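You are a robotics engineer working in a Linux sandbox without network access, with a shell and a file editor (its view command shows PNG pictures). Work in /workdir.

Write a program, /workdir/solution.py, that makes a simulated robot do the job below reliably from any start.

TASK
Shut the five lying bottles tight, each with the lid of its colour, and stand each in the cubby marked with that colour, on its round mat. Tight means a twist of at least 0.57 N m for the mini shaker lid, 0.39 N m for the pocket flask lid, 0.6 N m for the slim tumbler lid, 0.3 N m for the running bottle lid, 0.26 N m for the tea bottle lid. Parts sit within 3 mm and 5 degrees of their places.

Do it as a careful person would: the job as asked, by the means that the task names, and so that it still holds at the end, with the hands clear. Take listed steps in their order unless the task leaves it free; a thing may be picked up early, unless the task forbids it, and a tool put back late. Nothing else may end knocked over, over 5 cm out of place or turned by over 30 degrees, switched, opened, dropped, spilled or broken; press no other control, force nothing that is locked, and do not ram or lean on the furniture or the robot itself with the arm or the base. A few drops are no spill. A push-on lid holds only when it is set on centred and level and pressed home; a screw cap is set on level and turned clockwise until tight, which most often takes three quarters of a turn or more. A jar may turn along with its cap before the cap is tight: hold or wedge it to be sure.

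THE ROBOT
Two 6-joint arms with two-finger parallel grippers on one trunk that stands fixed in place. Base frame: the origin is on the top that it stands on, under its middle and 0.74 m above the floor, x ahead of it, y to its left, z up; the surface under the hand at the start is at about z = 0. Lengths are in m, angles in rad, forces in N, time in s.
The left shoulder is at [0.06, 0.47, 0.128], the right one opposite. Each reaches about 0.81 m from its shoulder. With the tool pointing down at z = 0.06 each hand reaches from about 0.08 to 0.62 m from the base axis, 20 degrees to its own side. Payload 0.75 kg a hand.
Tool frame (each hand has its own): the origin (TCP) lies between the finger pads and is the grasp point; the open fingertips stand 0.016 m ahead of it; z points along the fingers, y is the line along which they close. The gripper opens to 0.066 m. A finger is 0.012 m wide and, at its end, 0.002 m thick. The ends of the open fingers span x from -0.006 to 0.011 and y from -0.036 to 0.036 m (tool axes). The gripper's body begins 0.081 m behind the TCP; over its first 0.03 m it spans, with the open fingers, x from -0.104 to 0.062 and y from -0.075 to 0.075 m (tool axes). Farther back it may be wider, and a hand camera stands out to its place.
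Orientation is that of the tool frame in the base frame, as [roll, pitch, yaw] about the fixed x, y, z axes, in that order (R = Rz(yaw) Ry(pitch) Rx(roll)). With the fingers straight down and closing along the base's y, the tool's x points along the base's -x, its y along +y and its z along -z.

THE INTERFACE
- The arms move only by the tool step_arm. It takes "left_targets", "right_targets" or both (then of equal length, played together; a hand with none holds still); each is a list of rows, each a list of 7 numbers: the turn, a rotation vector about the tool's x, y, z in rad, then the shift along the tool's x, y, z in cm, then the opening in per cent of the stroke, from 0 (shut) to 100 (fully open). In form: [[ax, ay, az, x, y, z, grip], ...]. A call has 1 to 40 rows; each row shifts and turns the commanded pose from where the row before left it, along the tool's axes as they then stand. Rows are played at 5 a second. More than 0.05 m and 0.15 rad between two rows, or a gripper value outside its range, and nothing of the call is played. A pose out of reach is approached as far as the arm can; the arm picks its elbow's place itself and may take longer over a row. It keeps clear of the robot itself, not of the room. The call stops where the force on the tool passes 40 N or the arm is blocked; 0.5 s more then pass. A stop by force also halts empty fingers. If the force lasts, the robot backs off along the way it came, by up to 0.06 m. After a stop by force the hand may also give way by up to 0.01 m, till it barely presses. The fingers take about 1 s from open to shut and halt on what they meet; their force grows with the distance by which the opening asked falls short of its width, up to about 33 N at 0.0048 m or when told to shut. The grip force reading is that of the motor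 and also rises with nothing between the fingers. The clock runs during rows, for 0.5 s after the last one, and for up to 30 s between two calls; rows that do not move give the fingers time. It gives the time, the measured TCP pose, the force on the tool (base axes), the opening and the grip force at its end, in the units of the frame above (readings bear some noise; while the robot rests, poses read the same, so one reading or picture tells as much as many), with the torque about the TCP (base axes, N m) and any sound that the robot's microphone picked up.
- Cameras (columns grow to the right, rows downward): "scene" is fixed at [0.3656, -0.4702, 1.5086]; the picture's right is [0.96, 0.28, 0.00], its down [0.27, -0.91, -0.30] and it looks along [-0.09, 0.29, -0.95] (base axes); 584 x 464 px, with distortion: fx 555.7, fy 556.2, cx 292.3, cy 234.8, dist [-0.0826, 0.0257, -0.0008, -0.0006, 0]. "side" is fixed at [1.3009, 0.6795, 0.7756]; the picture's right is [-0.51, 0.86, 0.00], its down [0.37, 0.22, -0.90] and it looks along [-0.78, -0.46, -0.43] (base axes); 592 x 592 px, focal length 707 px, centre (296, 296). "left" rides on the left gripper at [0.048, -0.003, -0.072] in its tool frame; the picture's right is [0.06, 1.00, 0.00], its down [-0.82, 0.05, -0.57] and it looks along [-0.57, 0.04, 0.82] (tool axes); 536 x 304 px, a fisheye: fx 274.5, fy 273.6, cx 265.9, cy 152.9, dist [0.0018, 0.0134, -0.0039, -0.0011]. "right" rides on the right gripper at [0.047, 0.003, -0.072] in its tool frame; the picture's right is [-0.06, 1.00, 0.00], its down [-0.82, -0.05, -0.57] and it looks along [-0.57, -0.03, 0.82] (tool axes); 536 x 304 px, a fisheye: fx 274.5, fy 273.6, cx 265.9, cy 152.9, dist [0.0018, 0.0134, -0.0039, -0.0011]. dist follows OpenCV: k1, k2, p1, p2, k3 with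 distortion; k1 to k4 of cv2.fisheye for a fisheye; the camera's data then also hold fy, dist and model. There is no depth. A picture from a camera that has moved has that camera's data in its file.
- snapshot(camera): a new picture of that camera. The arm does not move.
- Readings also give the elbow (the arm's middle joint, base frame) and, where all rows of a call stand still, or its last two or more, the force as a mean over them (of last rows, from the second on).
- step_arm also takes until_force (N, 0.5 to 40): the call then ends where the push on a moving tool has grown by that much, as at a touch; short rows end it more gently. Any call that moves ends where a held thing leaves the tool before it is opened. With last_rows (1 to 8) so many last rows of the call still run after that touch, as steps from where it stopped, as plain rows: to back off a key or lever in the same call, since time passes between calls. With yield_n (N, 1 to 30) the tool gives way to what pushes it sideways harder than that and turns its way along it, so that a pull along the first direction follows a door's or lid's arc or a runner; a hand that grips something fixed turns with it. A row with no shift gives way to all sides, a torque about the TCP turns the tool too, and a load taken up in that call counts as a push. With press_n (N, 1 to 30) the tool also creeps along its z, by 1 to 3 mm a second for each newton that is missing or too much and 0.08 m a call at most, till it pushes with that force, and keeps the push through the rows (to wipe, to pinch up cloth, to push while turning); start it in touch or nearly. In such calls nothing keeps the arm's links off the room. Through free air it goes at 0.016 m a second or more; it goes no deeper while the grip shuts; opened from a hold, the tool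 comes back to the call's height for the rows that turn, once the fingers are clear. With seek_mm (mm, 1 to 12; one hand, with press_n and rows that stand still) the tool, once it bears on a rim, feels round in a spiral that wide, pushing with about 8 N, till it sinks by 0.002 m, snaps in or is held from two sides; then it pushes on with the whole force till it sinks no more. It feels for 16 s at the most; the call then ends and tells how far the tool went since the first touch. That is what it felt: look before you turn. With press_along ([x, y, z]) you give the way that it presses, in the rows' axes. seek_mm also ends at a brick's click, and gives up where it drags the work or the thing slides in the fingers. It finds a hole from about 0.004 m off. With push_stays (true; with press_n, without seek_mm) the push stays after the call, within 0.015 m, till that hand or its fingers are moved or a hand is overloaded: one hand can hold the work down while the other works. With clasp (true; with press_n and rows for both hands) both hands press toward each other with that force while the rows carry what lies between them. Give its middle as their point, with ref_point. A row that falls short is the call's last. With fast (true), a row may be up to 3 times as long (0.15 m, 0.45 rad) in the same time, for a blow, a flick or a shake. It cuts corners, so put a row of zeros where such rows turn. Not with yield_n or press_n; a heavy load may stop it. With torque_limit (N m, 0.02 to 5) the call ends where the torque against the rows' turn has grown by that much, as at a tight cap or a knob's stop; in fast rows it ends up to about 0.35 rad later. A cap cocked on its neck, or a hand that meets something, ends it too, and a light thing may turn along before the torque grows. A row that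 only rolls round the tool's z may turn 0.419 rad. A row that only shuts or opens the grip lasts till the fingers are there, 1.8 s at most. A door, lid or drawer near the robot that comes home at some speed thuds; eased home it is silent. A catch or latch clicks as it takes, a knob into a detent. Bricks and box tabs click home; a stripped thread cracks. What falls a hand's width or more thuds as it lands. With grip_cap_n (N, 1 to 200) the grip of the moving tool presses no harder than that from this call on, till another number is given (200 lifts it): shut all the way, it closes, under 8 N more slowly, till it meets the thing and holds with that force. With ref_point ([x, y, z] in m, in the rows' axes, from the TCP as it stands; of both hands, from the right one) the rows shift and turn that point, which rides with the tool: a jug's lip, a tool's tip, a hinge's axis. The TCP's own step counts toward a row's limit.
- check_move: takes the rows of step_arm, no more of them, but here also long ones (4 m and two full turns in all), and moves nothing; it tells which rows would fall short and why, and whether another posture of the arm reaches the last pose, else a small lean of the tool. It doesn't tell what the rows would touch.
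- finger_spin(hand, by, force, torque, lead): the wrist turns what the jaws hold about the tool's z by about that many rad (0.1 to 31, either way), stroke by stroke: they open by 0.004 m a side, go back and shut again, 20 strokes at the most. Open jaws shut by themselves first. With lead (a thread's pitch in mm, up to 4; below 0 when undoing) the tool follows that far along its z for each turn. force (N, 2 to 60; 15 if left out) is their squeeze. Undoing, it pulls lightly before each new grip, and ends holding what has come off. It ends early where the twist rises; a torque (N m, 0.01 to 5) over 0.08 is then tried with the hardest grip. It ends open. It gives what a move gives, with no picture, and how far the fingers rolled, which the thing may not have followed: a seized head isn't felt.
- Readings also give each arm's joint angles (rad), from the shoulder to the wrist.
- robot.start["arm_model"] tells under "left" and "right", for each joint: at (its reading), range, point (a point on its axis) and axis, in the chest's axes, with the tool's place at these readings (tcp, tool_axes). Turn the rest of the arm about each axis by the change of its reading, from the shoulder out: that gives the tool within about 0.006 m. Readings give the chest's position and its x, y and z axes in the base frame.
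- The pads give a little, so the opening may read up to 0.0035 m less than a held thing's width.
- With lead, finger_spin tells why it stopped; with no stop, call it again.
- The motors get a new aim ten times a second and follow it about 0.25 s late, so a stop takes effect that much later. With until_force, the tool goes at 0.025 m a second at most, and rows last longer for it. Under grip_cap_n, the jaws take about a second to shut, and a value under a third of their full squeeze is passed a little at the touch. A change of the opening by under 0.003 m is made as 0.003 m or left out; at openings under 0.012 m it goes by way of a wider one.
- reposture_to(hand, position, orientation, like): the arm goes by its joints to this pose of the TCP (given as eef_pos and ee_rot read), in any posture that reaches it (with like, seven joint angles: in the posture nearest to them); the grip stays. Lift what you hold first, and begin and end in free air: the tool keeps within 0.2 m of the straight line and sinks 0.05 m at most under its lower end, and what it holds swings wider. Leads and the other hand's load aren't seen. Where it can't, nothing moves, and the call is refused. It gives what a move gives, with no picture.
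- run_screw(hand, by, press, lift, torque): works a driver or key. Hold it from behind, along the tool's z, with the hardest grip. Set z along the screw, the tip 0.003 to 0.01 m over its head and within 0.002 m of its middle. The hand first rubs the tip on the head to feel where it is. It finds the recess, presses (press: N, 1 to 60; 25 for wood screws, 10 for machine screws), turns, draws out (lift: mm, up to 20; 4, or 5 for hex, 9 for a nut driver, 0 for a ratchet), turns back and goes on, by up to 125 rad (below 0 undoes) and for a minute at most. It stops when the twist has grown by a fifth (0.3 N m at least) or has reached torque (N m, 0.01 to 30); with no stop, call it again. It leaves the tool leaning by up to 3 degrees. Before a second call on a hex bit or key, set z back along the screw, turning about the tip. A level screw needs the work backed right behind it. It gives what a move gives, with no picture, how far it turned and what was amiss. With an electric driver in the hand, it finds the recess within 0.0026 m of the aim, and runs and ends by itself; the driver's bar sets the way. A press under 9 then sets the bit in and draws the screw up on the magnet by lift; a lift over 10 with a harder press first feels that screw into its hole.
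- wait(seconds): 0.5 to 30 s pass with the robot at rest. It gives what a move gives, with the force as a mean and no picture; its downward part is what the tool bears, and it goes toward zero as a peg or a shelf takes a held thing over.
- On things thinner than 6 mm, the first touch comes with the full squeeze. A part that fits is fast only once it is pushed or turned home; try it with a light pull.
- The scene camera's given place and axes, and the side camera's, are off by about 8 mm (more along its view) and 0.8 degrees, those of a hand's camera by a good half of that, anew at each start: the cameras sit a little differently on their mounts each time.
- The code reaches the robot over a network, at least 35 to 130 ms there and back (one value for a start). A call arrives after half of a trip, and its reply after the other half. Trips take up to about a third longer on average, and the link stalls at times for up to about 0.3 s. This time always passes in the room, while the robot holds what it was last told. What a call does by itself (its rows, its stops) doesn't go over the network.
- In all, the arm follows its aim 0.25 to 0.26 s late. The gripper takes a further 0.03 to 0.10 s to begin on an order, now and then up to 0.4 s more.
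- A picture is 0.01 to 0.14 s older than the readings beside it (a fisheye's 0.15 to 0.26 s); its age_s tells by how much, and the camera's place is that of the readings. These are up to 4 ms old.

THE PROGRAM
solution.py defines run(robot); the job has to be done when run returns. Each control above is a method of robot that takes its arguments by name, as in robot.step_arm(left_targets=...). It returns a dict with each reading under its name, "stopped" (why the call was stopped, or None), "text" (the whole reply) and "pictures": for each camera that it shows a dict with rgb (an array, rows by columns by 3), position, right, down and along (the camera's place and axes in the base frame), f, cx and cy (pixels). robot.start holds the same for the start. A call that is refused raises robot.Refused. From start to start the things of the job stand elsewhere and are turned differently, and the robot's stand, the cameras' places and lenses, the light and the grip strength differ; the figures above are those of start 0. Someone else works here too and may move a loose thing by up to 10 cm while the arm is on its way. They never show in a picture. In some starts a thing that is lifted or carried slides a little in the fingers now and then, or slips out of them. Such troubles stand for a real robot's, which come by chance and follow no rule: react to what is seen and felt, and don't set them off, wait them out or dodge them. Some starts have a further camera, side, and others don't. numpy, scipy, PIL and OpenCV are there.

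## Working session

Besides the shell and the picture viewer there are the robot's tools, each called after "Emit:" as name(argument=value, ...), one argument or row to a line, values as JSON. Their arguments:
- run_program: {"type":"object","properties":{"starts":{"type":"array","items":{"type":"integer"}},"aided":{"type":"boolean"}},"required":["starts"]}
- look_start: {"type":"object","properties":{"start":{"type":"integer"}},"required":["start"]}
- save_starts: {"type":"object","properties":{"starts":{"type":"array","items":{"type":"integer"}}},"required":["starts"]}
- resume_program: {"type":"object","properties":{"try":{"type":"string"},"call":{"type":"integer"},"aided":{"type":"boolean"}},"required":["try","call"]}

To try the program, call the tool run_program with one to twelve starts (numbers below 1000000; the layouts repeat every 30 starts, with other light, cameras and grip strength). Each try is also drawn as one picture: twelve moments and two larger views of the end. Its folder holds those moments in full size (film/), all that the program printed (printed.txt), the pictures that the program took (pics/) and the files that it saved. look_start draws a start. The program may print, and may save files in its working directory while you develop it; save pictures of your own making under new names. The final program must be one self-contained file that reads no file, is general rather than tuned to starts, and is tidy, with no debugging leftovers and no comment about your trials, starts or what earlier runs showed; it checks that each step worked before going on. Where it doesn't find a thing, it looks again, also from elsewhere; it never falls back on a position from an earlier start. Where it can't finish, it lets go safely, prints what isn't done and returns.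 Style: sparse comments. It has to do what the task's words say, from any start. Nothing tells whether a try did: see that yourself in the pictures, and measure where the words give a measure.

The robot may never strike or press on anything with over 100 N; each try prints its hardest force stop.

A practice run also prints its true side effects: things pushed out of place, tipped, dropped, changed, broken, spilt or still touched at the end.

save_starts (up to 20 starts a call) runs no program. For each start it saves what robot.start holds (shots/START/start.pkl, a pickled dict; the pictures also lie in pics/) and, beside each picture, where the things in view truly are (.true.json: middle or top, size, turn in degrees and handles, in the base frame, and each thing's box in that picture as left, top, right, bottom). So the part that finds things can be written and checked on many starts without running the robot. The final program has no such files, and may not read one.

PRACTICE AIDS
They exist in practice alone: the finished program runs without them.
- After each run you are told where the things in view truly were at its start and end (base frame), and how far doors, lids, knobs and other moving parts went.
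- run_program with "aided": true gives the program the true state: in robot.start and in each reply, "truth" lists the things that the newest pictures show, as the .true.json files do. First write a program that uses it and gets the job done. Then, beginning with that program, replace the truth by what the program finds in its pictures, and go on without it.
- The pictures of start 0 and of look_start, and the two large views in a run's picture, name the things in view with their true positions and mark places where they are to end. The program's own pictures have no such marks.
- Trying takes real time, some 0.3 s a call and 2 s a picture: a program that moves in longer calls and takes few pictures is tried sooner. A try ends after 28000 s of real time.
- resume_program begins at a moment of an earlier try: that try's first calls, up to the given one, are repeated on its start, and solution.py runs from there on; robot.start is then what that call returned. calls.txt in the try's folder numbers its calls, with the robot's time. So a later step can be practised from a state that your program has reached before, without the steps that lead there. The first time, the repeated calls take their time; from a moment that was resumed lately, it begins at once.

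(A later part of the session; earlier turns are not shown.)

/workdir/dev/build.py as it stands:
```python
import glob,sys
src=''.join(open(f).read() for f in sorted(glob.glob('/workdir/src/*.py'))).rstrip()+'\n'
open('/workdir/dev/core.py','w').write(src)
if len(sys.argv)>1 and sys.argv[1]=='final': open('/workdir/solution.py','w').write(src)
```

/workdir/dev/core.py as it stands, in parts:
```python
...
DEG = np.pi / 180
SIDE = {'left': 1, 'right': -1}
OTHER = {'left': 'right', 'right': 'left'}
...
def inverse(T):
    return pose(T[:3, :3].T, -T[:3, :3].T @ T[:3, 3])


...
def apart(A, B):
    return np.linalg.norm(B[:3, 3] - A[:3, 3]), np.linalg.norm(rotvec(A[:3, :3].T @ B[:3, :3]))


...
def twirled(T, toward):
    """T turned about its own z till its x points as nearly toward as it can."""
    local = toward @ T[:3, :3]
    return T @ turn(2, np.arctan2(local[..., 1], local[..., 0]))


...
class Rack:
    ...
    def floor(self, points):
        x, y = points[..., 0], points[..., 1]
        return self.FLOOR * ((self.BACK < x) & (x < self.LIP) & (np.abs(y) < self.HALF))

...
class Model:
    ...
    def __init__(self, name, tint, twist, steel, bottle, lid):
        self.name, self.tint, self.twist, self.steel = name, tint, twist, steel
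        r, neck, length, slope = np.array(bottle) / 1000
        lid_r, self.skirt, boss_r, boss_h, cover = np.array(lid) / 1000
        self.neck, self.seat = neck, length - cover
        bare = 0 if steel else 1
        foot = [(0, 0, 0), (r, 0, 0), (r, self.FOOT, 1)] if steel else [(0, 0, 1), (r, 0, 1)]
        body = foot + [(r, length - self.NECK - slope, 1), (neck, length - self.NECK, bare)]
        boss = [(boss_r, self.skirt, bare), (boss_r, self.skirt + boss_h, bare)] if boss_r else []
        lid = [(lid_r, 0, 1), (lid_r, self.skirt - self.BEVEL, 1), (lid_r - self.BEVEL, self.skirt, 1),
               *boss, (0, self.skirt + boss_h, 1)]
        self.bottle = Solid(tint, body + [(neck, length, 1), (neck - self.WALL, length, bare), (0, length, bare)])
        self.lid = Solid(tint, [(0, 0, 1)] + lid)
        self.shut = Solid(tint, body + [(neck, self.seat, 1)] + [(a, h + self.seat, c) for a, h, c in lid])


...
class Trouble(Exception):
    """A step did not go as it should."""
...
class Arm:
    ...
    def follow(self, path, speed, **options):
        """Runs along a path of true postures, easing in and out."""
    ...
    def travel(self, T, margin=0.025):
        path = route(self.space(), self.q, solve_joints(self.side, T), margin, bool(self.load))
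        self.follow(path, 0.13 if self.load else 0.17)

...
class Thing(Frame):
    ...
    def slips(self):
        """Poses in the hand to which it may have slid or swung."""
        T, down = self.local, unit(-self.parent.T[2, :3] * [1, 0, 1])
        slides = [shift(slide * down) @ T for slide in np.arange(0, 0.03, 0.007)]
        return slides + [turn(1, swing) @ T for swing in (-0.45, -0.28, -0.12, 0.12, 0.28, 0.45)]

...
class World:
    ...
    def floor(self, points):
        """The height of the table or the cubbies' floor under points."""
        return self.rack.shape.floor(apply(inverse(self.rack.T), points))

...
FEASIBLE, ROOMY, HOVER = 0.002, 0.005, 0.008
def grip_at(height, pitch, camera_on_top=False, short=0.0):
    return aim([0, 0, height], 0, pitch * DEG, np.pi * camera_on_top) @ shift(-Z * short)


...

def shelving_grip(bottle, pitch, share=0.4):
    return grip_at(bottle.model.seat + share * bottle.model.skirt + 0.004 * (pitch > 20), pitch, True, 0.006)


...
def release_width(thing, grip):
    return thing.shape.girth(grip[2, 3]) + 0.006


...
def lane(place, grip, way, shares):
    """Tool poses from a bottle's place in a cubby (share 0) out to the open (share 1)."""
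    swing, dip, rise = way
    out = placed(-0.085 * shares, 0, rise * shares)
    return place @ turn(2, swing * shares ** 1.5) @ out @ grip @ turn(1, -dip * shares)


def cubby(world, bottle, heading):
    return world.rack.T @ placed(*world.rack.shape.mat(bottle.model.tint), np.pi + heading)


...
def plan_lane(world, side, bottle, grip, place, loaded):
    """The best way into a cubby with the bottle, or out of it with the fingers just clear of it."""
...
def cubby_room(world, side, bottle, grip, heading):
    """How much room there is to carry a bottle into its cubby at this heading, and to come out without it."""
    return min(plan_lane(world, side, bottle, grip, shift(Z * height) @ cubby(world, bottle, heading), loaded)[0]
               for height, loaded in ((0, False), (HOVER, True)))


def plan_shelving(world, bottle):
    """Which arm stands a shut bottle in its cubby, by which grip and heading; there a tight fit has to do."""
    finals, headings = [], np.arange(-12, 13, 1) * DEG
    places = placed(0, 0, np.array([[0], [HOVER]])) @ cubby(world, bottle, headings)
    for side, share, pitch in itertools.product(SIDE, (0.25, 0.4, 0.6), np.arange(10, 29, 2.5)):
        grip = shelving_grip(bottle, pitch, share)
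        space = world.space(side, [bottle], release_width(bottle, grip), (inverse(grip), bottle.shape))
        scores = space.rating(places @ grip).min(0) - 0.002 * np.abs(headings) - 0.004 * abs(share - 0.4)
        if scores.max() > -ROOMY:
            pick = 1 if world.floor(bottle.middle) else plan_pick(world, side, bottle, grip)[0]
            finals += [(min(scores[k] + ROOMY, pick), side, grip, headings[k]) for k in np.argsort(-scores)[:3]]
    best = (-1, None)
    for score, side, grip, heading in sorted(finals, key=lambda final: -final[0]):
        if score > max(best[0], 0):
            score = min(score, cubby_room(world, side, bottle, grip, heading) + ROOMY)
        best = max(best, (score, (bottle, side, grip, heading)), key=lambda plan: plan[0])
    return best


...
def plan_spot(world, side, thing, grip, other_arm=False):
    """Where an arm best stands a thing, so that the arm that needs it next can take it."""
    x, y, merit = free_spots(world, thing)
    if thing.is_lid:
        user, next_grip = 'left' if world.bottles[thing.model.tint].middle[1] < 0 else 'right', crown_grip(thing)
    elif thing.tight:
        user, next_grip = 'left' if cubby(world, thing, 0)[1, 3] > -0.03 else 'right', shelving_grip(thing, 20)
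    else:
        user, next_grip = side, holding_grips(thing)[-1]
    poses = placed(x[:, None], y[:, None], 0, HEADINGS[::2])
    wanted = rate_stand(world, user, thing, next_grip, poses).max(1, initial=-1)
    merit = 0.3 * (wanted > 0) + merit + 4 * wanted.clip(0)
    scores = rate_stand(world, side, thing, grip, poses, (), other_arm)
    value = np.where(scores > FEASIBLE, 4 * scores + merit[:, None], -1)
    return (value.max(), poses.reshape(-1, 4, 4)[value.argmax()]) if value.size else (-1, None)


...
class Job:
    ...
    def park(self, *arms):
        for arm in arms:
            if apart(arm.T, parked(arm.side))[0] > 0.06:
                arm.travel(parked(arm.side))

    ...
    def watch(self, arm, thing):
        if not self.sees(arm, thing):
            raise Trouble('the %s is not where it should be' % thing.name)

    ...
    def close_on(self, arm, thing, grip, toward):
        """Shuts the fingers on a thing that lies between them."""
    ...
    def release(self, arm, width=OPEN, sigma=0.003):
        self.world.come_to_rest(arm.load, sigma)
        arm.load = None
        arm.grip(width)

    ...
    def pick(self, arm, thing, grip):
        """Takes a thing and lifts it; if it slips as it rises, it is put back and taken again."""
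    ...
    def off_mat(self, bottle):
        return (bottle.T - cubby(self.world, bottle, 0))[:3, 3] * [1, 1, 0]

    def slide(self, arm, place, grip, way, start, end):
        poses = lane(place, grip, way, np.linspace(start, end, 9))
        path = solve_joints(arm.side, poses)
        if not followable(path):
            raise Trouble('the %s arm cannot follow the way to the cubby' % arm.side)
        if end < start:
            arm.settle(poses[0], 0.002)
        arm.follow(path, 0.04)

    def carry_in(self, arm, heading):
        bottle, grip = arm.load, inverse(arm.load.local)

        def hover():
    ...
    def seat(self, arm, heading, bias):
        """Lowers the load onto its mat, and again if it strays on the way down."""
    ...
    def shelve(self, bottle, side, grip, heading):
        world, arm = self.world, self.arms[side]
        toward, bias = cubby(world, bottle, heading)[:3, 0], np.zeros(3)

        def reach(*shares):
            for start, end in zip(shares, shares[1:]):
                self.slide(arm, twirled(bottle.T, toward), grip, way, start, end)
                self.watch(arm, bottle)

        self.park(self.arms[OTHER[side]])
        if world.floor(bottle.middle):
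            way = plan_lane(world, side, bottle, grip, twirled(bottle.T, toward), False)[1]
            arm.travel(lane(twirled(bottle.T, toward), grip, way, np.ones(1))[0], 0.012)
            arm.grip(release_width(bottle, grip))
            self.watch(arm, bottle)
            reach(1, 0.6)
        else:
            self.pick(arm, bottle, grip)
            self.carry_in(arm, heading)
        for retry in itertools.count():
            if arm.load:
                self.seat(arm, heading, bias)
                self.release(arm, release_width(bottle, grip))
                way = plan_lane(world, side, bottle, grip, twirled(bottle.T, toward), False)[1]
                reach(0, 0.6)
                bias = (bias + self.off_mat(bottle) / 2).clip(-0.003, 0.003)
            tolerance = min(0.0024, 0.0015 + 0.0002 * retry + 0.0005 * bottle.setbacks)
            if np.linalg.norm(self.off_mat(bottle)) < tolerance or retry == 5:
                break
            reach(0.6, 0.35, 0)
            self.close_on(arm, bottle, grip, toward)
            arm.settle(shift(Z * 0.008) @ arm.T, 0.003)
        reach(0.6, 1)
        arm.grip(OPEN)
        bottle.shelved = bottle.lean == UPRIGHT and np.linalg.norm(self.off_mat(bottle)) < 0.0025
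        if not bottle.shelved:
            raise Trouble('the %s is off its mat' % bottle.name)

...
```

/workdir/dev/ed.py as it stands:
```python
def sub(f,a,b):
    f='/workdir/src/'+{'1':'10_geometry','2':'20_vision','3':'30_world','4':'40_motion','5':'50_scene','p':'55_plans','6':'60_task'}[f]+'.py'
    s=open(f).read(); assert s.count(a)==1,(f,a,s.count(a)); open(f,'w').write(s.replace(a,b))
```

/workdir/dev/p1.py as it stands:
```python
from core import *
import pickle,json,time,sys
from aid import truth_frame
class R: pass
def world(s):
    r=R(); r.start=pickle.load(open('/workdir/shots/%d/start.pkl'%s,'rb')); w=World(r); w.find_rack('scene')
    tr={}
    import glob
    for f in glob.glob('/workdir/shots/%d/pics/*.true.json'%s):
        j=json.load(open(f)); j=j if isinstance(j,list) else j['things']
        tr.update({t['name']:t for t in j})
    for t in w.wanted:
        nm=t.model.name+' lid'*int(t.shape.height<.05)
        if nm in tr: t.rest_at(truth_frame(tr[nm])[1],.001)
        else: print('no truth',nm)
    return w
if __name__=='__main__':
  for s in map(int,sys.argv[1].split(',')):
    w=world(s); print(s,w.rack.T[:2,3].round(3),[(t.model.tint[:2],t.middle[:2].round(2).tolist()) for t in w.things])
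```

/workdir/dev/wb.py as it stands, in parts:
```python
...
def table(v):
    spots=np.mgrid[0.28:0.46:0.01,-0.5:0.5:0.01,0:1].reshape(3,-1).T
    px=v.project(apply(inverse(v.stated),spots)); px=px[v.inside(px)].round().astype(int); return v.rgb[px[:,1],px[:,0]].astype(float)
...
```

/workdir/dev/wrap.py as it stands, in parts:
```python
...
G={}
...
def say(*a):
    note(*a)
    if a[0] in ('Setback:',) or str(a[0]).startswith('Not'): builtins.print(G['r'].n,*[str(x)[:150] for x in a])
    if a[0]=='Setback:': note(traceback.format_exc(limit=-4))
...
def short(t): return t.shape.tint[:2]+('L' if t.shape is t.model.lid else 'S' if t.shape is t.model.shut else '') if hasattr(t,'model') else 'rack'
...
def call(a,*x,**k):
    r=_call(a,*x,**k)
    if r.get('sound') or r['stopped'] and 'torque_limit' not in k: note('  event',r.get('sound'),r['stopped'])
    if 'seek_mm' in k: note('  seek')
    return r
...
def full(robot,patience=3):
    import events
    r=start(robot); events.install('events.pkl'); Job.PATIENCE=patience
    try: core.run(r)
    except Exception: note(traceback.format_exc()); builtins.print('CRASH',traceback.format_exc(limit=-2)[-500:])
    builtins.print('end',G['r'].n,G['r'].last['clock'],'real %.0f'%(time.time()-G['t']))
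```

```bash
cd /workdir/dev; python3 - <<'E'
from ed import sub
sub('2','''        self.neck, self.seat = neck, length - cover
''','''        self.neck, self.seat, self.shoulder = neck, length - cover, length - self.NECK - slope
''')
sub('2','''body = foot + [(r, length - self.NECK - slope, 1), (neck''','''body = foot + [(r, self.shoulder, 1), (neck''')
sub('p','''def shelving_grip(bottle, pitch, share=0.4):
    return grip_at(bottle.model.seat + share * bottle.model.skirt + 0.004 * (pitch > 20), pitch, True, 0.006)''','''def shelving_grip(bottle, pitch):
    """Under the shoulder, and with the fingertips only, since a cubby is narrow."""
    return grip_at(bottle.model.shoulder - 0.009, pitch, True, 0.006)''')
sub('p','''    for side, share, pitch in itertools.product(SIDE, (0.25, 0.4, 0.6), np.arange(10, 29, 2.5)):
        grip = shelving_grip(bottle, pitch, share)''','''    for side, pitch in itertools.product(SIDE, np.arange(14, 35, 2)):
        grip = shelving_grip(bottle, pitch)''')
sub('p','''- 0.002 * np.abs(headings) - 0.004 * abs(share - 0.4)''','''- 0.002 * np.abs(headings) - 0.00005 * abs(pitch - 24)''')
sub('p','''shelving_grip(thing, 20)''','''shelving_grip(thing, 24)''')
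sub('5','''np.arange(0, 0.03, 0.007)]''','''np.arange(0, 0.045, 0.007)]''')
sub('6','''        arm.follow(path, 0.04)

    def carry_in(self, arm, heading):''','''        arm.follow(path, 0.04)
        if apart(arm.T, poses[-1])[0] > 0.014:
            raise Trouble('the %s hand is held back on the way to the cubby' % arm.side)

    def carry_in(self, arm, heading):''')
sub('6','''        world, arm = self.world, self.arms[side]
        toward, bias = cubby(world, bottle, heading)[:3, 0], np.zeros(3)

        def reach(*shares):
            for start, end in zip(shares, shares[1:]):
                self.slide(arm, twirled(bottle.T, toward), grip, way, start, end)
                self.watch(arm, bottle)

        self.park(self.arms[OTHER[side]])
        if world.floor(bottle.middle):
            way = plan_lane(world, side, bottle, grip, twirled(bottle.T, toward), False)[1]
            arm.travel(lane(twirled(bottle.T, toward), grip, way, np.ones(1))[0], 0.012)
            arm.grip(release_width(bottle, grip))
            self.watch(arm, bottle)
            reach(1, 0.6)
        else:
            self.pick(arm, bottle, grip)
            self.carry_in(arm, heading)
        for retry in itertools.count():
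            if arm.load:
                self.seat(arm, heading, bias)
                self.release(arm, release_width(bottle, grip))
                way = plan_lane(world, side, bottle, grip, twirled(bottle.T, toward), False)[1]
                reach(0, 0.6)
                bias = (bias + self.off_mat(bottle) / 2).clip(-0.003, 0.003)
            tolerance = min(0.0024, 0.0015 + 0.0002 * retry + 0.0005 * bottle.setbacks)
            if np.linalg.norm(self.off_mat(bottle)) < tolerance or retry == 5:
                break
            reach(0.6, 0.35, 0)
            self.close_on(arm, bottle, grip, toward)
''','''        world, arm, bias = self.world, self.arms[side], np.zeros(3)

        def place():
            return twirled(bottle.T, cubby(world, bottle, heading)[:3, 0])

        def reach(*shares):
            for start, end in zip(shares, shares[1:]):
                self.slide(arm, place(), grip, way, start, end)
                self.watch(arm, bottle)

        self.park(self.arms[OTHER[side]])
        if world.floor(bottle.middle):
            room, way = plan_lane(world, side, bottle, grip, place(), False)
            arm.travel(lane(place(), grip, way, np.ones(1))[0], 0.012)
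            arm.grip(release_width(bottle, grip))
            self.watch(arm, bottle)
            reach(1, 0.6)
        else:
            self.pick(arm, bottle, grip)
            heading = max(heading + np.array([0, -1, 1, -2, 2]) * DEG,
                          key=lambda h: min(FEASIBLE, cubby_room(world, side, bottle, inverse(bottle.local), h)))
            self.carry_in(arm, heading)
        for retry in itertools.count():
            if arm.load:
                self.seat(arm, heading, bias)
                self.release(arm, release_width(bottle, grip))
                room, way = plan_lane(world, side, bottle, grip, place(), False)
                reach(0, 0.6)
                bias = (bias + self.off_mat(bottle) / 2).clip(-0.003, 0.003)
            tolerance = 0.0015 + 0.0002 * retry + 0.0005 * (bottle.setbacks + (room < 0))
            if np.linalg.norm(self.off_mat(bottle)) < min(tolerance, 0.0024) or retry == 5:
                break
            reach(0.6, 0.35, 0)
            self.close_on(arm, bottle, grip, place()[:3, 0])
''')
E
python3 build.py; grep -n "shelving_grip" ../src/*.py; (OMP_NUM_THREADS=1 timeout 570 python3 sim.py 0,1,2,3,4,5,6,7 > /tmp/o1 2>&1 & OMP_NUM_THREADS=1 timeout 570 python3 sim.py 8,9,11,14,15,19,24,29 > /tmp/o2 2>&1; wait); cat /tmp/o1 /tmp/o2 | cut -c1-260
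```

```text
../src/55_plans.py:24:def shelving_grip(bottle, pitch):
../src/55_plans.py:127:        grip = shelving_grip(bottle, pitch)
../src/55_plans.py:163:        user, next_grip = 'left' if cubby(world, thing, 0)[1, 3] > -0.03 else 'right', shelving_grip(thing, 24)
0 [0.2135, 0.05] OK calls 359 t 742 cpu 42 shut P>, shelve P<, shut O>, shelve O<, shut B<, shelve B>, shut C>, shelve C<, move Gl>, shut G<, shelve G>
1 [0.2135, 0] OK calls 361 t 743 cpu 47 shut P>, shelve P<, shut O>, shelve O>, shut B<, shelve B>, shut C>, shelve C<, move Gl>, shut G<, shelve G>
2 [0.2135, 0] OK calls 374 t 757 cpu 44 shut C>, shelve C<, shut O>, shelve O>, shut B<, shelve B>, move Pl<, shut P>, shelve P<, move Gl>, shut G<, shelve G>
3 [0.2135, 0] OK calls 347 t 709 cpu 35 shut G<, shelve G>, shut O>, shelve O>, shut B<, shelve B>, shut C>, shelve C<, shut P>, shelve P<
4 [0.2135, 0.05] OK calls 375 t 767 cpu 36 shut O>, shelve O<, shut B<, shelve B>, shut C>, shelve C<, move Pl<, shut P>, shelve P<, move Gl<, shut G<, shelve G>
5 [0.2135, 0] OK calls 346 t 707 cpu 29 shut P>, shelve P<, shut O>, shelve O>, shut G<, shelve G>, shut B<, shelve B>, shut C>, shelve C<
6 [0.1635, 0] OK calls 360 t 739 cpu 42 shut P>, shelve P<, shut O>, shelve O<, shut B<, shelve B>, shut C>, shelve C<, move Gl>, shut G<, shelve G>
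7 [0.1635, 0] OK calls 364 t 752 cpu 34 shut G<, shelve G>, shut O>, shelve O>, shut C>, shelve C<, shut B<, shelve B>, move Pl<, shut P>, shelve P<
8 [0.2135, 0] OK calls 376 t 777 cpu 50 shut O>, shelve O>, shut B<, shelve B>, shut C>, shelve C<, move Pl<, shut P>, shelve P<, move Gl>, shut G<, shelve G>
9 [0.2135, 0.05] OK calls 393 t 817 cpu 51 shut O>, shelve O<, move Gl>, shut C>, shelve C<, shut G<, shelve G>, move Bl>, shut B<, shelve B>, move Pl<, shut P>, shelve P<
11 [0.2135, 0.05] OK calls 361 t 748 cpu 41 shut O>, shelve O<, shut B<, shelve B>, shut P>, shelve P<, shut C>, shelve C<, move Gl>, shut G<, shelve G>
14 [0.1635, 0] OK calls 378 t 781 cpu 44 shut B<, shelve B>, shut C>, shelve C<, shut O>, shelve O>, move Pl<, shut P>, shelve P<, move Gl>, shut G<, shelve G>
15 [0.1635, 0] OK calls 360 t 752 cpu 39 shut O>, shelve O>, shut B<, shelve B>, shut C>, shelve C<, shut P>, shelve P<, move Gl>, shut G<, shelve G>
19 [0.2135, 0] OK calls 374 t 757 cpu 38 shut O>, shelve O>, shut B<, shelve B>, shut C>, shelve C<, move Pl<, shut P>, shelve P<, move Gl>, shut G<, shelve G>
24 [0.2135, 0] OK calls 377 t 783 cpu 36 shut B<, shelve B>, shut O>, shelve O>, shut C>, shelve C<, move Pl<, shut P>, shelve P<, move Gl>, shut G<, shelve G>
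29 [0.2135, 0] OK calls 376 t 776 cpu 35 shut B<, shelve B>, shut C>, shelve C<, shut O>, shelve O>, move Pl<, shut P>, shelve P<, move Gl>, shut G<, shelve G>
```

```bash
cd /workdir/dev; cat >> wrap.py <<'E'
def faults(table):
    """dev only: opens the fingers in mid-carry. table: start -> (kind, which, row)"""
    import os
    s=int(os.getcwd().split('start')[-1])
    if s not in table: return
    kind,which,row=table[s]; count=[0]; travel=Arm.travel; call=Arm.call; last=[None]
    def tr(a,T,*x,**k):
        t=a.load
        if t and t.rest is not last[0] and ('L' if t.is_lid else 'S' if t.capped else 'B')==kind and G.get('fresh'):
            G['fresh']=False; count[0]+=1
            if count[0]==which: G['drop']=row
        return travel(a,T,*x,**k)
    def cl(a,control,*x,**k):
        rows=k.get(a.side+'_targets')
        if G.get('drop') is not None and rows and len(rows)>5:
            r=min(G.pop('drop'),len(rows)-4); say('Not: injected drop of',short(a.load),'row',r,'of',len(rows))
            for q in rows[r:r+3]: q[6]=100
        return call(a,control,*x,**k)
    pick=Job.pick
    def pk(*a,**k): pick(*a,**k); G['fresh']=True
    Arm.travel,Arm.call,Job.pick=tr,cl,pk
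E
cat > ../solution.py <<'E'
import sys; sys.path.insert(0,'/workdir/dev')
from wrap import *
def run(robot):
    faults({50013:('S',1,1),50014:('S',2,3),50015:('S',3,5),50016:('S',2,8),50017:('S',4,2),50019:('L',3,3),50020:('L',4,7),50021:('B',3,4)})
    full(robot,4)
E
python3 -c "print([(s,s%30) for s in (38018,40045,50010,50013,50014,50015,50016,50017,50019,50020,50021,50024)])"
```

```text
[(38018, 8), (40045, 25), (50010, 0), (50013, 3), (50014, 4), (50015, 5), (50016, 6), (50017, 7), (50019, 9), (50020, 10), (50021, 11), (50024, 14)]
```

Emit:
run_program(
  starts=[38018,40045,50010,50013,50014,50015,50016,50017,50019,50020,50021,50024],
  aided=true,
)

```text
start 38018: the program ran to its end; ended at 1425 s after 798 calls; force stops 0; side effects: none; picture: runs/031_start38018/film.png
truly, at the start (base frame, m): mini shaker middle [0.325, -0.472, 0.028], turned 95.0 degrees; pocket flask middle [0.37, 0.3, 0.024], turned 87.0 degrees; slim tumbler middle [0.426, -0.198, 0.027], turned 85.0 degrees; running bottle middle [0.341, 0.45, 0.027], turned 101.0 degrees; tea bottle middle [0.388, -0.302, 0.026], turned 85.0 degrees; mini shaker lid middle [0.316, -0.014, 0.015], turned 98.0 degrees; pocket flask lid middle [0.333, -0.106, 0.016], turned 89.0 degrees; slim tumbler lid middle [0.448, 0.133, 0.014], turned 82.0 degrees; running bottle lid middle [0.461, 0.018, 0.018], turned 98.0 degrees; tea bottle lid middle [0.479, 0.211, 0.014], turned 86.0 degrees
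truly, at the end (base frame, m): mini shaker middle [0.214, 0.128, 0.085], turned 139.0 degrees; pocket flask middle [0.214, -0.257, 0.091], turned 11.0 degrees; slim tumbler middle [0.215, 0.256, 0.08], turned 131.0 degrees; running bottle middle [0.212, -0.128, 0.091], turned 49.0 degrees; tea bottle middle [0.215, 0.0, 0.087], turned -90.0 degrees; mini shaker lid middle [0.214, 0.128, 0.156], turned -141.0 degrees; pocket flask lid middle [0.214, -0.257, 0.17], turned -77.0 degrees; slim tumbler lid middle [0.215, 0.256, 0.145], turned 145.0 degrees; running bottle lid middle [0.212, -0.128, 0.172], turned 65.0 degrees; tea bottle lid middle [0.215, 0.0, 0.16], turned -75.0 degrees
end 798 1424.9 real 2816

start 40045: the program ran to its end; ended at 1315 s after 715 calls; force stops 0; side effects: none; picture: runs/031_start40045/film.png
truly, at the start (base frame, m): mini shaker middle [0.375, -0.424, 0.028], turned 95.0 degrees; pocket flask middle [0.426, 0.295, 0.024], turned 86.0 degrees; slim tumbler middle [0.397, -0.22, 0.027], turned 94.0 degrees; running bottle middle [0.301, 0.42, 0.027], turned 106.0 degrees; tea bottle middle [0.404, -0.296, 0.026], turned 91.0 degrees; mini shaker lid middle [0.368, 0.033, 0.015], turned 98.0 degrees; pocket flask lid middle [0.389, -0.111, 0.016], turned 88.0 degrees; slim tumbler lid middle [0.367, 0.111, 0.014], turned 91.0 degrees; running bottle lid middle [0.456, 0.0, 0.018], turned 103.0 degrees; tea bottle lid middle [0.438, 0.223, 0.014], turned 92.0 degrees
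truly, at the end (base frame, m): mini shaker middle [0.214, 0.128, 0.085], turned 148.0 degrees; pocket flask middle [0.213, -0.257, 0.091], turned 28.0 degrees; slim tumbler middle [0.214, 0.255, 0.08], turned 116.0 degrees; running bottle middle [0.213, -0.128, 0.091], turned 29.0 degrees; tea bottle middle [0.213, 0.0, 0.087], turned -105.0 degrees; mini shaker lid middle [0.214, 0.128, 0.156], turned -142.0 degrees; pocket flask lid middle [0.213, -0.257, 0.17], turned -43.0 degrees; slim tumbler lid middle [0.214, 0.255, 0.145], turned -133.0 degrees; running bottle lid middle [0.213, -0.128, 0.172], turned 91.0 degrees; tea bottle lid middle [0.213, 0.0, 0.16], turned -96.0 degrees
end 715 1314.9 real 2642

start 50010: the program ran to its end; ended at 1257 s after 707 calls; force stops 0; side effects: none; picture: runs/031_start50010/film.png
truly, at the start (base frame, m): mini shaker middle [0.358, -0.395, 0.028], turned 95.0 degrees; pocket flask middle [0.397, 0.337, 0.024], turned 95.0 degrees; slim tumbler middle [0.408, -0.161, 0.027], turned 103.0 degrees; running bottle middle [0.332, 0.479, 0.027], turned 101.0 degrees; tea bottle middle [0.372, -0.262, 0.026], turned 93.0 degrees; mini shaker lid middle [0.35, 0.063, 0.015], turned 98.0 degrees; pocket flask lid middle [0.422, -0.07, 0.016], turned 97.0 degrees; slim tumbler lid middle [0.328, 0.161, 0.014], turned 100.0 degrees; running bottle lid middle [0.451, 0.048, 0.018], turned 98.0 degrees; tea bottle lid middle [0.384, 0.258, 0.014], turned 94.0 degrees
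truly, at the end (base frame, m): mini shaker middle [0.214, 0.178, 0.085], turned 120.0 degrees; pocket flask middle [0.213, -0.206, 0.091], turned 21.0 degrees; slim tumbler middle [0.213, 0.306, 0.08], turned 128.0 degrees; running bottle middle [0.214, -0.078, 0.091], turned 48.0 degrees; tea bottle middle [0.213, 0.049, 0.087], turned 136.0 degrees; mini shaker lid middle [0.214, 0.178, 0.156], turned -131.0 degrees; pocket flask lid middle [0.213, -0.206, 0.17], turned -164.0 degrees; slim tumbler lid middle [0.213, 0.306, 0.145], turned -166.0 degrees; running bottle lid middle [0.214, -0.078, 0.172], turned 159.0 degrees; tea bottle lid middle [0.213, 0.049, 0.16], turned -86.0 degrees
end 707 1257.3 real 2554

start 50013: the program ran to its end; ended at 1379 s after 758 calls; force stops 0; side effects: none; picture: runs/031_start50013/film.png
truly, at the start (base frame, m): mini shaker middle [0.305, -0.413, 0.028], turned 81.0 degrees; pocket flask middle [0.41, 0.28, 0.024], turned 91.0 degrees; slim tumbler middle [0.395, -0.211, 0.027], turned 96.0 degrees; running bottle middle [0.289, 0.399, 0.027], turned 95.0 degrees; tea bottle middle [0.389, -0.31, 0.026], turned 84.0 degrees; mini shaker lid middle [0.412, 0.032, 0.015], turned 84.0 degrees; pocket flask lid middle [0.408, -0.128, 0.016], turned 93.0 degrees; slim tumbler lid middle [0.352, 0.119, 0.014], turned 93.0 degrees; running bottle lid middle [0.361, -0.043, 0.018], turned 92.0 degrees; tea bottle lid middle [0.482, 0.203, 0.014], turned 85.0 degrees
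truly, at the end (base frame, m): mini shaker middle [0.213, 0.129, 0.085], turned 126.0 degrees; pocket flask middle [0.214, -0.256, 0.091], turned 12.0 degrees; slim tumbler middle [0.214, 0.255, 0.08], turned 120.0 degrees; running bottle middle [0.214, -0.127, 0.091], turned 70.0 degrees; tea bottle middle [0.213, 0.0, 0.087], turned 145.0 degrees; mini shaker lid middle [0.213, 0.129, 0.156], turned -129.0 degrees; pocket flask lid middle [0.214, -0.256, 0.17], turned 21.0 degrees; slim tumbler lid middle [0.214, 0.255, 0.145], turned -170.0 degrees; running bottle lid middle [0.214, -0.127, 0.172], turned -6.0 degrees; tea bottle lid middle [0.213, 0.0, 0.16], turned 150.0 degrees
122 Not: injected drop of grS row 1 of 13
128 Setback: the running bottle has slipped in the fingers
end 758 1378.9 real 2794

start 50014: the program ran to its end; ended at 1373 s after 719 calls; force stops 0; side effects: none; picture: runs/031_start50014/film.png
truly, at the start (base frame, m): mini shaker middle [0.383, -0.379, 0.028], turned 82.0 degrees; pocket flask middle [0.387, 0.357, 0.024], turned 90.0 degrees; slim tumbler middle [0.371, -0.183, 0.027], turned 86.0 degrees; running bottle middle [0.405, 0.519, 0.027], turned 81.0 degrees; tea bottle middle [0.375, -0.275, 0.026], turned 85.0 degrees; mini shaker lid middle [0.483, 0.068, 0.015], turned 85.0 degrees; pocket flask lid middle [0.376, -0.051, 0.016], turned 92.0 degrees; slim tumbler lid middle [0.386, 0.149, 0.014], turned 83.0 degrees; running bottle lid middle [0.372, 0.072, 0.018], turned 78.0 degrees; tea bottle lid middle [0.462, 0.239, 0.014], turned 86.0 degrees
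truly, at the end (base frame, m): mini shaker middle [0.214, 0.178, 0.085], turned 122.0 degrees; pocket flask middle [0.212, -0.206, 0.091], turned 49.0 degrees; slim tumbler middle [0.214, 0.305, 0.08], turned 133.0 degrees; running bottle middle [0.214, -0.078, 0.091], turned 49.0 degrees; tea bottle middle [0.213, 0.049, 0.087], turned 151.0 degrees; mini shaker lid middle [0.214, 0.178, 0.156], turned -53.0 degrees; pocket flask lid middle [0.212, -0.206, 0.17], turned -95.0 degrees; slim tumbler lid middle [0.214, 0.305, 0.145], turned -22.0 degrees; running bottle lid middle [0.214, -0.078, 0.172], turned -89.0 degrees; tea bottle lid middle [0.213, 0.049, 0.16], turned -32.0 degrees
237 Not: injected drop of blS row 3 of 21
240 Setback: the pocket flask is not where it should be
end 719 1372.8 real 2674

start 50015: the program ran to its end; ended at 2001 s after 1122 calls; force stops 0; side effects: none; picture: runs/031_start50015/film.png
truly, at the start (base frame, m): mini shaker middle [0.339, -0.427, 0.028], turned 88.0 degrees; pocket flask middle [0.399, 0.293, 0.024], turned 90.0 degrees; slim tumbler middle [0.355, -0.2, 0.027], turned 83.0 degrees; running bottle middle [0.41, 0.376, 0.027], turned 92.0 degrees; tea bottle middle [0.416, -0.321, 0.026], turned 88.0 degrees; mini shaker lid middle [0.39, 0.027, 0.015], turned 91.0 degrees; pocket flask lid middle [0.389, -0.114, 0.016], turned 92.0 degrees; slim tumbler lid middle [0.389, 0.13, 0.014], turned 80.0 degrees; running bottle lid middle [0.46, -0.069, 0.018], turned 89.0 degrees; tea bottle lid middle [0.479, 0.196, 0.014], turned 89.0 degrees
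truly, at the end (base frame, m): mini shaker middle [0.25, 0.541, 0.073], turned -21.0 degrees; pocket flask middle [0.213, -0.255, 0.091], turned -2.0 degrees; slim tumbler middle [0.215, 0.255, 0.08], turned 143.0 degrees; running bottle middle [0.213, -0.128, 0.091], turned 11.0 degrees; tea bottle middle [0.213, 0.001, 0.087], turned -107.0 degrees; mini shaker lid middle [0.194, 0.158, 0.027], turned -81.0 degrees; pocket flask lid middle [0.213, -0.255, 0.17], turned 36.0 degrees; slim tumbler lid middle [0.215, 0.255, 0.145], turned -126.0 degrees; running bottle lid middle [0.213, -0.128, 0.172], turned -67.0 degrees; tea bottle lid middle [0.213, 0.001, 0.16], turned 93.0 degrees
353 Setback: the left arm cannot go straight there
356 Setback: no place for the mini shaker
357 Setback: no place for the mini shaker
474 Not: injected drop of orS row 5 of 14
476 Setback: the tea bottle has slipped in the fingers
569 Setback: the mini shaker meets nothing to stand on
936 Setback: the mini shaker is not where it should be
982 Setback: the mini shaker meets nothing to stand on
1017 Setback: the mini shaker has slipped in the fingers
1031 Setback: the mini shaker meets nothing to stand on
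1103 Setback: the mini shaker has slipped in the fingers
1116 Setback: the mini shaker meets nothing to stand on
1122 Not done: the mini shaker is not on its mat.
end 1122 2000.7 real 3811

start 50016: the program ran to its end; ended at 1366 s after 788 calls; force stops 0; side effects: none; picture: runs/031_start50016/film.png
truly, at the start (base frame, m): mini shaker middle [0.353, -0.421, 0.028], turned 88.0 degrees; pocket flask middle [0.336, 0.293, 0.024], turned 94.0 degrees; slim tumbler middle [0.313, -0.191, 0.027], turned 87.0 degrees; running bottle middle [0.32, 0.434, 0.027], turned 78.0 degrees; tea bottle middle [0.316, -0.298, 0.026], turned 92.0 degrees; mini shaker lid middle [0.4, 0.034, 0.015], turned 91.0 degrees; pocket flask lid middle [0.35, -0.115, 0.016], turned 96.0 degrees; slim tumbler lid middle [0.323, 0.141, 0.014], turned 84.0 degrees; running bottle lid middle [0.265, -0.011, 0.018], turned 75.0 degrees; tea bottle lid middle [0.339, 0.222, 0.014], turned 93.0 degrees
truly, at the end (base frame, m): mini shaker middle [0.166, 0.127, 0.085], turned 130.0 degrees; pocket flask middle [0.162, -0.256, 0.091], turned 47.0 degrees; slim tumbler middle [0.164, 0.255, 0.08], turned 122.0 degrees; running bottle middle [0.164, -0.128, 0.091], turned 54.0 degrees; tea bottle middle [0.163, 0.0, 0.087], turned 145.0 degrees; mini shaker lid middle [0.166, 0.127, 0.156], turned -127.0 degrees; pocket flask lid middle [0.162, -0.256, 0.17], turned 147.0 degrees; slim tumbler lid middle [0.164, 0.255, 0.145], turned -168.0 degrees; running bottle lid middle [0.164, -0.128, 0.172], turned -26.0 degrees; tea bottle lid middle [0.163, 0.0, 0.16], turned 156.0 degrees
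266 Not: injected drop of crS row 8 of 20
269 Setback: the slim tumbler is not where it should be
end 788 1366.0 real 2715

start 50017: the program ran to its end; ended at 1509 s after 829 calls; force stops 2, the hardest at 42 N; side effects: none; picture: runs/031_start50017/film.png
truly, at the start (base frame, m): mini shaker middle [0.272, -0.411, 0.028], turned 77.0 degrees; pocket flask middle [0.367, 0.317, 0.024], turned 86.0 degrees; slim tumbler middle [0.314, -0.211, 0.027], turned 85.0 degrees; running bottle middle [0.309, 0.437, 0.027], turned 85.0 degrees; tea bottle middle [0.374, -0.303, 0.026], turned 101.0 degrees; mini shaker lid middle [0.408, 0.026, 0.015], turned 80.0 degrees; pocket flask lid middle [0.328, -0.089, 0.016], turned 88.0 degrees; slim tumbler lid middle [0.336, 0.12, 0.014], turned 82.0 degrees; running bottle lid middle [0.303, -0.011, 0.018], turned 82.0 degrees; tea bottle lid middle [0.318, 0.215, 0.014], turned 102.0 degrees
truly, at the end (base frame, m): mini shaker middle [0.164, 0.128, 0.085], turned 142.0 degrees; pocket flask middle [0.16, -0.576, 0.024], turned 128.0 degrees; slim tumbler middle [0.165, 0.257, 0.08], turned 136.0 degrees; running bottle middle [0.164, -0.128, 0.091], turned 50.0 degrees; tea bottle middle [0.165, 0.0, 0.087], turned -92.0 degrees; mini shaker lid middle [0.164, 0.128, 0.156], turned 52.0 degrees; pocket flask lid middle [0.098, -0.625, 0.024], turned 128.0 degrees; slim tumbler lid middle [0.165, 0.257, 0.145], turned -142.0 degrees; running bottle lid middle [0.164, -0.128, 0.172], turned -142.0 degrees; tea bottle lid middle [0.165, 0.0, 0.16], turned -88.0 degrees
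568 Not: injected drop of blS row 2 of 17
580 Setback: the right arm was stopped: stopped in row 3 (right hand): the force on the tool passed its limit at 41 N (the readings are from after the stop); the c
587 Setback: the pocket flask is not where it should be
591 Setback: the pocket flask is not where it should be
593 Setback: the right arm was stopped: stopped in row 3 (right hand): the force on the tool passed its limit at 42 N (the readings are from after the stop); the c
773 Setback: nothing more is in sight and within reach
791 Setback: nothing more is in sight and within reach
809 Setback: nothing more is in sight and within reach
827 Setback: nothing more is in sight and within reach
829 Not done: the pocket flask is not on its mat.
end 829 1509.4 real 2948

start 50019: the program ran to its end; ended at 1562 s after 859 calls; force stops 0; side effects: none; picture: runs/031_start50019/film.png
truly, at the start (base frame, m): mini shaker middle [0.431, -0.362, 0.028], turned 93.0 degrees; pocket flask middle [0.392, 0.345, 0.024], turned 81.0 degrees; slim tumbler middle [0.429, -0.134, 0.027], turned 99.0 degrees; running bottle middle [0.329, 0.492, 0.027], turned 87.0 degrees; tea bottle middle [0.402, -0.263, 0.026], turned 87.0 degrees; mini shaker lid middle [0.439, 0.096, 0.015], turned 96.0 degrees; pocket flask lid middle [0.314, -0.055, 0.016], turned 83.0 degrees; slim tumbler lid middle [0.371, 0.193, 0.014], turned 96.0 degrees; running bottle lid middle [0.342, 0.044, 0.018], turned 84.0 degrees; tea bottle lid middle [0.474, 0.253, 0.014], turned 88.0 degrees
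truly, at the end (base frame, m): mini shaker middle [0.215, 0.177, 0.085], turned 122.0 degrees; pocket flask middle [0.213, -0.207, 0.091], turned 39.0 degrees; slim tumbler middle [0.213, 0.306, 0.08], turned 117.0 degrees; running bottle middle [0.213, -0.079, 0.091], turned 73.0 degrees; tea bottle middle [0.22, -0.542, 0.075], turned -45.0 degrees; mini shaker lid middle [0.215, 0.177, 0.156], turned 109.0 degrees; pocket flask lid middle [0.213, -0.207, 0.17], turned -49.0 degrees; slim tumbler lid middle [0.213, 0.306, 0.145], turned -132.0 degrees; running bottle lid middle [0.213, -0.079, 0.172], turned -109.0 degrees; tea bottle lid middle [0.443, 0.266, 0.014], turned -142.0 degrees
91 Not: injected drop of orL row 3 of 14
96 Setback: the tea bottle lid is not where it should be
803 Setback: nothing more is in sight and within reach
821 Setback: nothing more is in sight and within reach
839 Setback: nothing more is in sight and within reach
857 Setback: nothing more is in sight and within reach
859 Not done: the tea bottle is not shut tight.
859 Not done: the tea bottle is not on its mat.
end 859 1561.8 real 2913

start 50020: the program ran to its end; ended at 1357 s after 747 calls; force stops 0; side effects: none; picture: runs/031_start50020/film.png
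truly, at the start (base frame, m): mini shaker middle [0.277, -0.398, 0.028], turned 86.0 degrees; pocket flask middle [0.406, 0.313, 0.024], turned 85.0 degrees; slim tumbler middle [0.393, -0.194, 0.027], turned 98.0 degrees; running bottle middle [0.37, 0.428, 0.027], turned 87.0 degrees; tea bottle middle [0.422, -0.32, 0.026], turned 92.0 degrees; mini shaker lid middle [0.347, 0.055, 0.015], turned 89.0 degrees; pocket flask lid middle [0.359, -0.092, 0.016], turned 87.0 degrees; slim tumbler lid middle [0.341, 0.135, 0.014], turned 95.0 degrees; running bottle lid middle [0.384, -0.02, 0.018], turned 84.0 degrees; tea bottle lid middle [0.443, 0.201, 0.014], turned 93.0 degrees
truly, at the end (base frame, m): mini shaker middle [0.215, 0.127, 0.085], turned 142.0 degrees; pocket flask middle [0.214, -0.255, 0.091], turned 38.0 degrees; slim tumbler middle [0.215, 0.256, 0.08], turned 82.0 degrees; running bottle middle [0.213, -0.128, 0.091], turned 20.0 degrees; tea bottle middle [0.214, 0.0, 0.087], turned 107.0 degrees; mini shaker lid middle [0.215, 0.127, 0.156], turned -120.0 degrees; pocket flask lid middle [0.214, -0.255, 0.17], turned 29.0 degrees; slim tumbler lid middle [0.215, 0.256, 0.145], turned -120.0 degrees; running bottle lid middle [0.213, -0.128, 0.172], turned -10.0 degrees; tea bottle lid middle [0.214, 0.0, 0.16], turned -134.0 degrees
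169 Not: injected drop of grL row 7 of 11
182 Setback: the right hand did not get hold of the running bottle
end 747 1357.0 real 2723

start 50021: the program ran to its end; ended at 1361 s after 746 calls; force stops 0; side effects: none; picture: runs/031_start50021/film.png
truly, at the start (base frame, m): mini shaker middle [0.266, -0.346, 0.028], turned 82.0 degrees; pocket flask middle [0.412, 0.339, 0.024], turned 92.0 degrees; slim tumbler middle [0.438, -0.147, 0.027], turned 88.0 degrees; running bottle middle [0.349, 0.464, 0.027], turned 93.0 degrees; tea bottle middle [0.368, -0.253, 0.026], turned 85.0 degrees; mini shaker lid middle [0.366, 0.1, 0.015], turned 85.0 degrees; pocket flask lid middle [0.417, -0.069, 0.016], turned 94.0 degrees; slim tumbler lid middle [0.442, 0.185, 0.014], turned 85.0 degrees; running bottle lid middle [0.409, 0.02, 0.018], turned 90.0 degrees; tea bottle lid middle [0.456, 0.261, 0.014], turned 86.0 degrees
truly, at the end (base frame, m): mini shaker middle [0.214, 0.178, 0.085], turned 68.0 degrees; pocket flask middle [0.213, -0.207, 0.091], turned 72.0 degrees; slim tumbler middle [0.214, 0.306, 0.08], turned 120.0 degrees; running bottle middle [0.212, -0.079, 0.091], turned 48.0 degrees; tea bottle middle [0.214, 0.05, 0.087], turned 128.0 degrees; mini shaker lid middle [0.214, 0.178, 0.156], turned 172.0 degrees; pocket flask lid middle [0.213, -0.207, 0.17], turned 76.0 degrees; slim tumbler lid middle [0.214, 0.306, 0.145], turned -144.0 degrees; running bottle lid middle [0.212, -0.079, 0.172], turned -73.0 degrees; tea bottle lid middle [0.214, 0.05, 0.16], turned 148.0 degrees
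305 Not: injected drop of pi row 4 of 33
308 Setback: the mini shaker is not where it should be
end 746 1360.8 real 2725

start 50024: the program ran to its end; ended at 1368 s after 806 calls; force stops 0; side effects: none; picture: runs/031_start50024/film.png
truly, at the start (base frame, m): mini shaker middle [0.346, -0.463, 0.028], turned 104.0 degrees; pocket flask middle [0.316, 0.312, 0.024], turned 94.0 degrees; slim tumbler middle [0.367, -0.195, 0.027], turned 85.0 degrees; running bottle middle [0.331, 0.451, 0.027], turned 100.0 degrees; tea bottle middle [0.358, -0.301, 0.026], turned 98.0 degrees; mini shaker lid middle [0.271, -0.012, 0.015], turned 107.0 degrees; pocket flask lid middle [0.329, -0.096, 0.016], turned 96.0 degrees; slim tumbler lid middle [0.392, 0.136, 0.014], turned 82.0 degrees; running bottle lid middle [0.441, 0.016, 0.018], turned 97.0 degrees; tea bottle lid middle [0.324, 0.219, 0.014], turned 99.0 degrees
truly, at the end (base frame, m): mini shaker middle [0.164, 0.129, 0.085], turned 151.0 degrees; pocket flask middle [0.162, -0.256, 0.091], turned 38.0 degrees; slim tumbler middle [0.164, 0.256, 0.08], turned 160.0 degrees; running bottle middle [0.162, -0.128, 0.091], turned 34.0 degrees; tea bottle middle [0.163, 0.0, 0.087], turned -98.0 degrees; mini shaker lid middle [0.164, 0.129, 0.156], turned 141.0 degrees; pocket flask lid middle [0.162, -0.256, 0.17], turned -146.0 degrees; slim tumbler lid middle [0.164, 0.256, 0.145], turned -109.0 degrees; running bottle lid middle [0.162, -0.128, 0.172], turned 62.0 degrees; tea bottle lid middle [0.163, 0.0, 0.16], turned 20.0 degrees
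end 806 1368.1 real 2734
```

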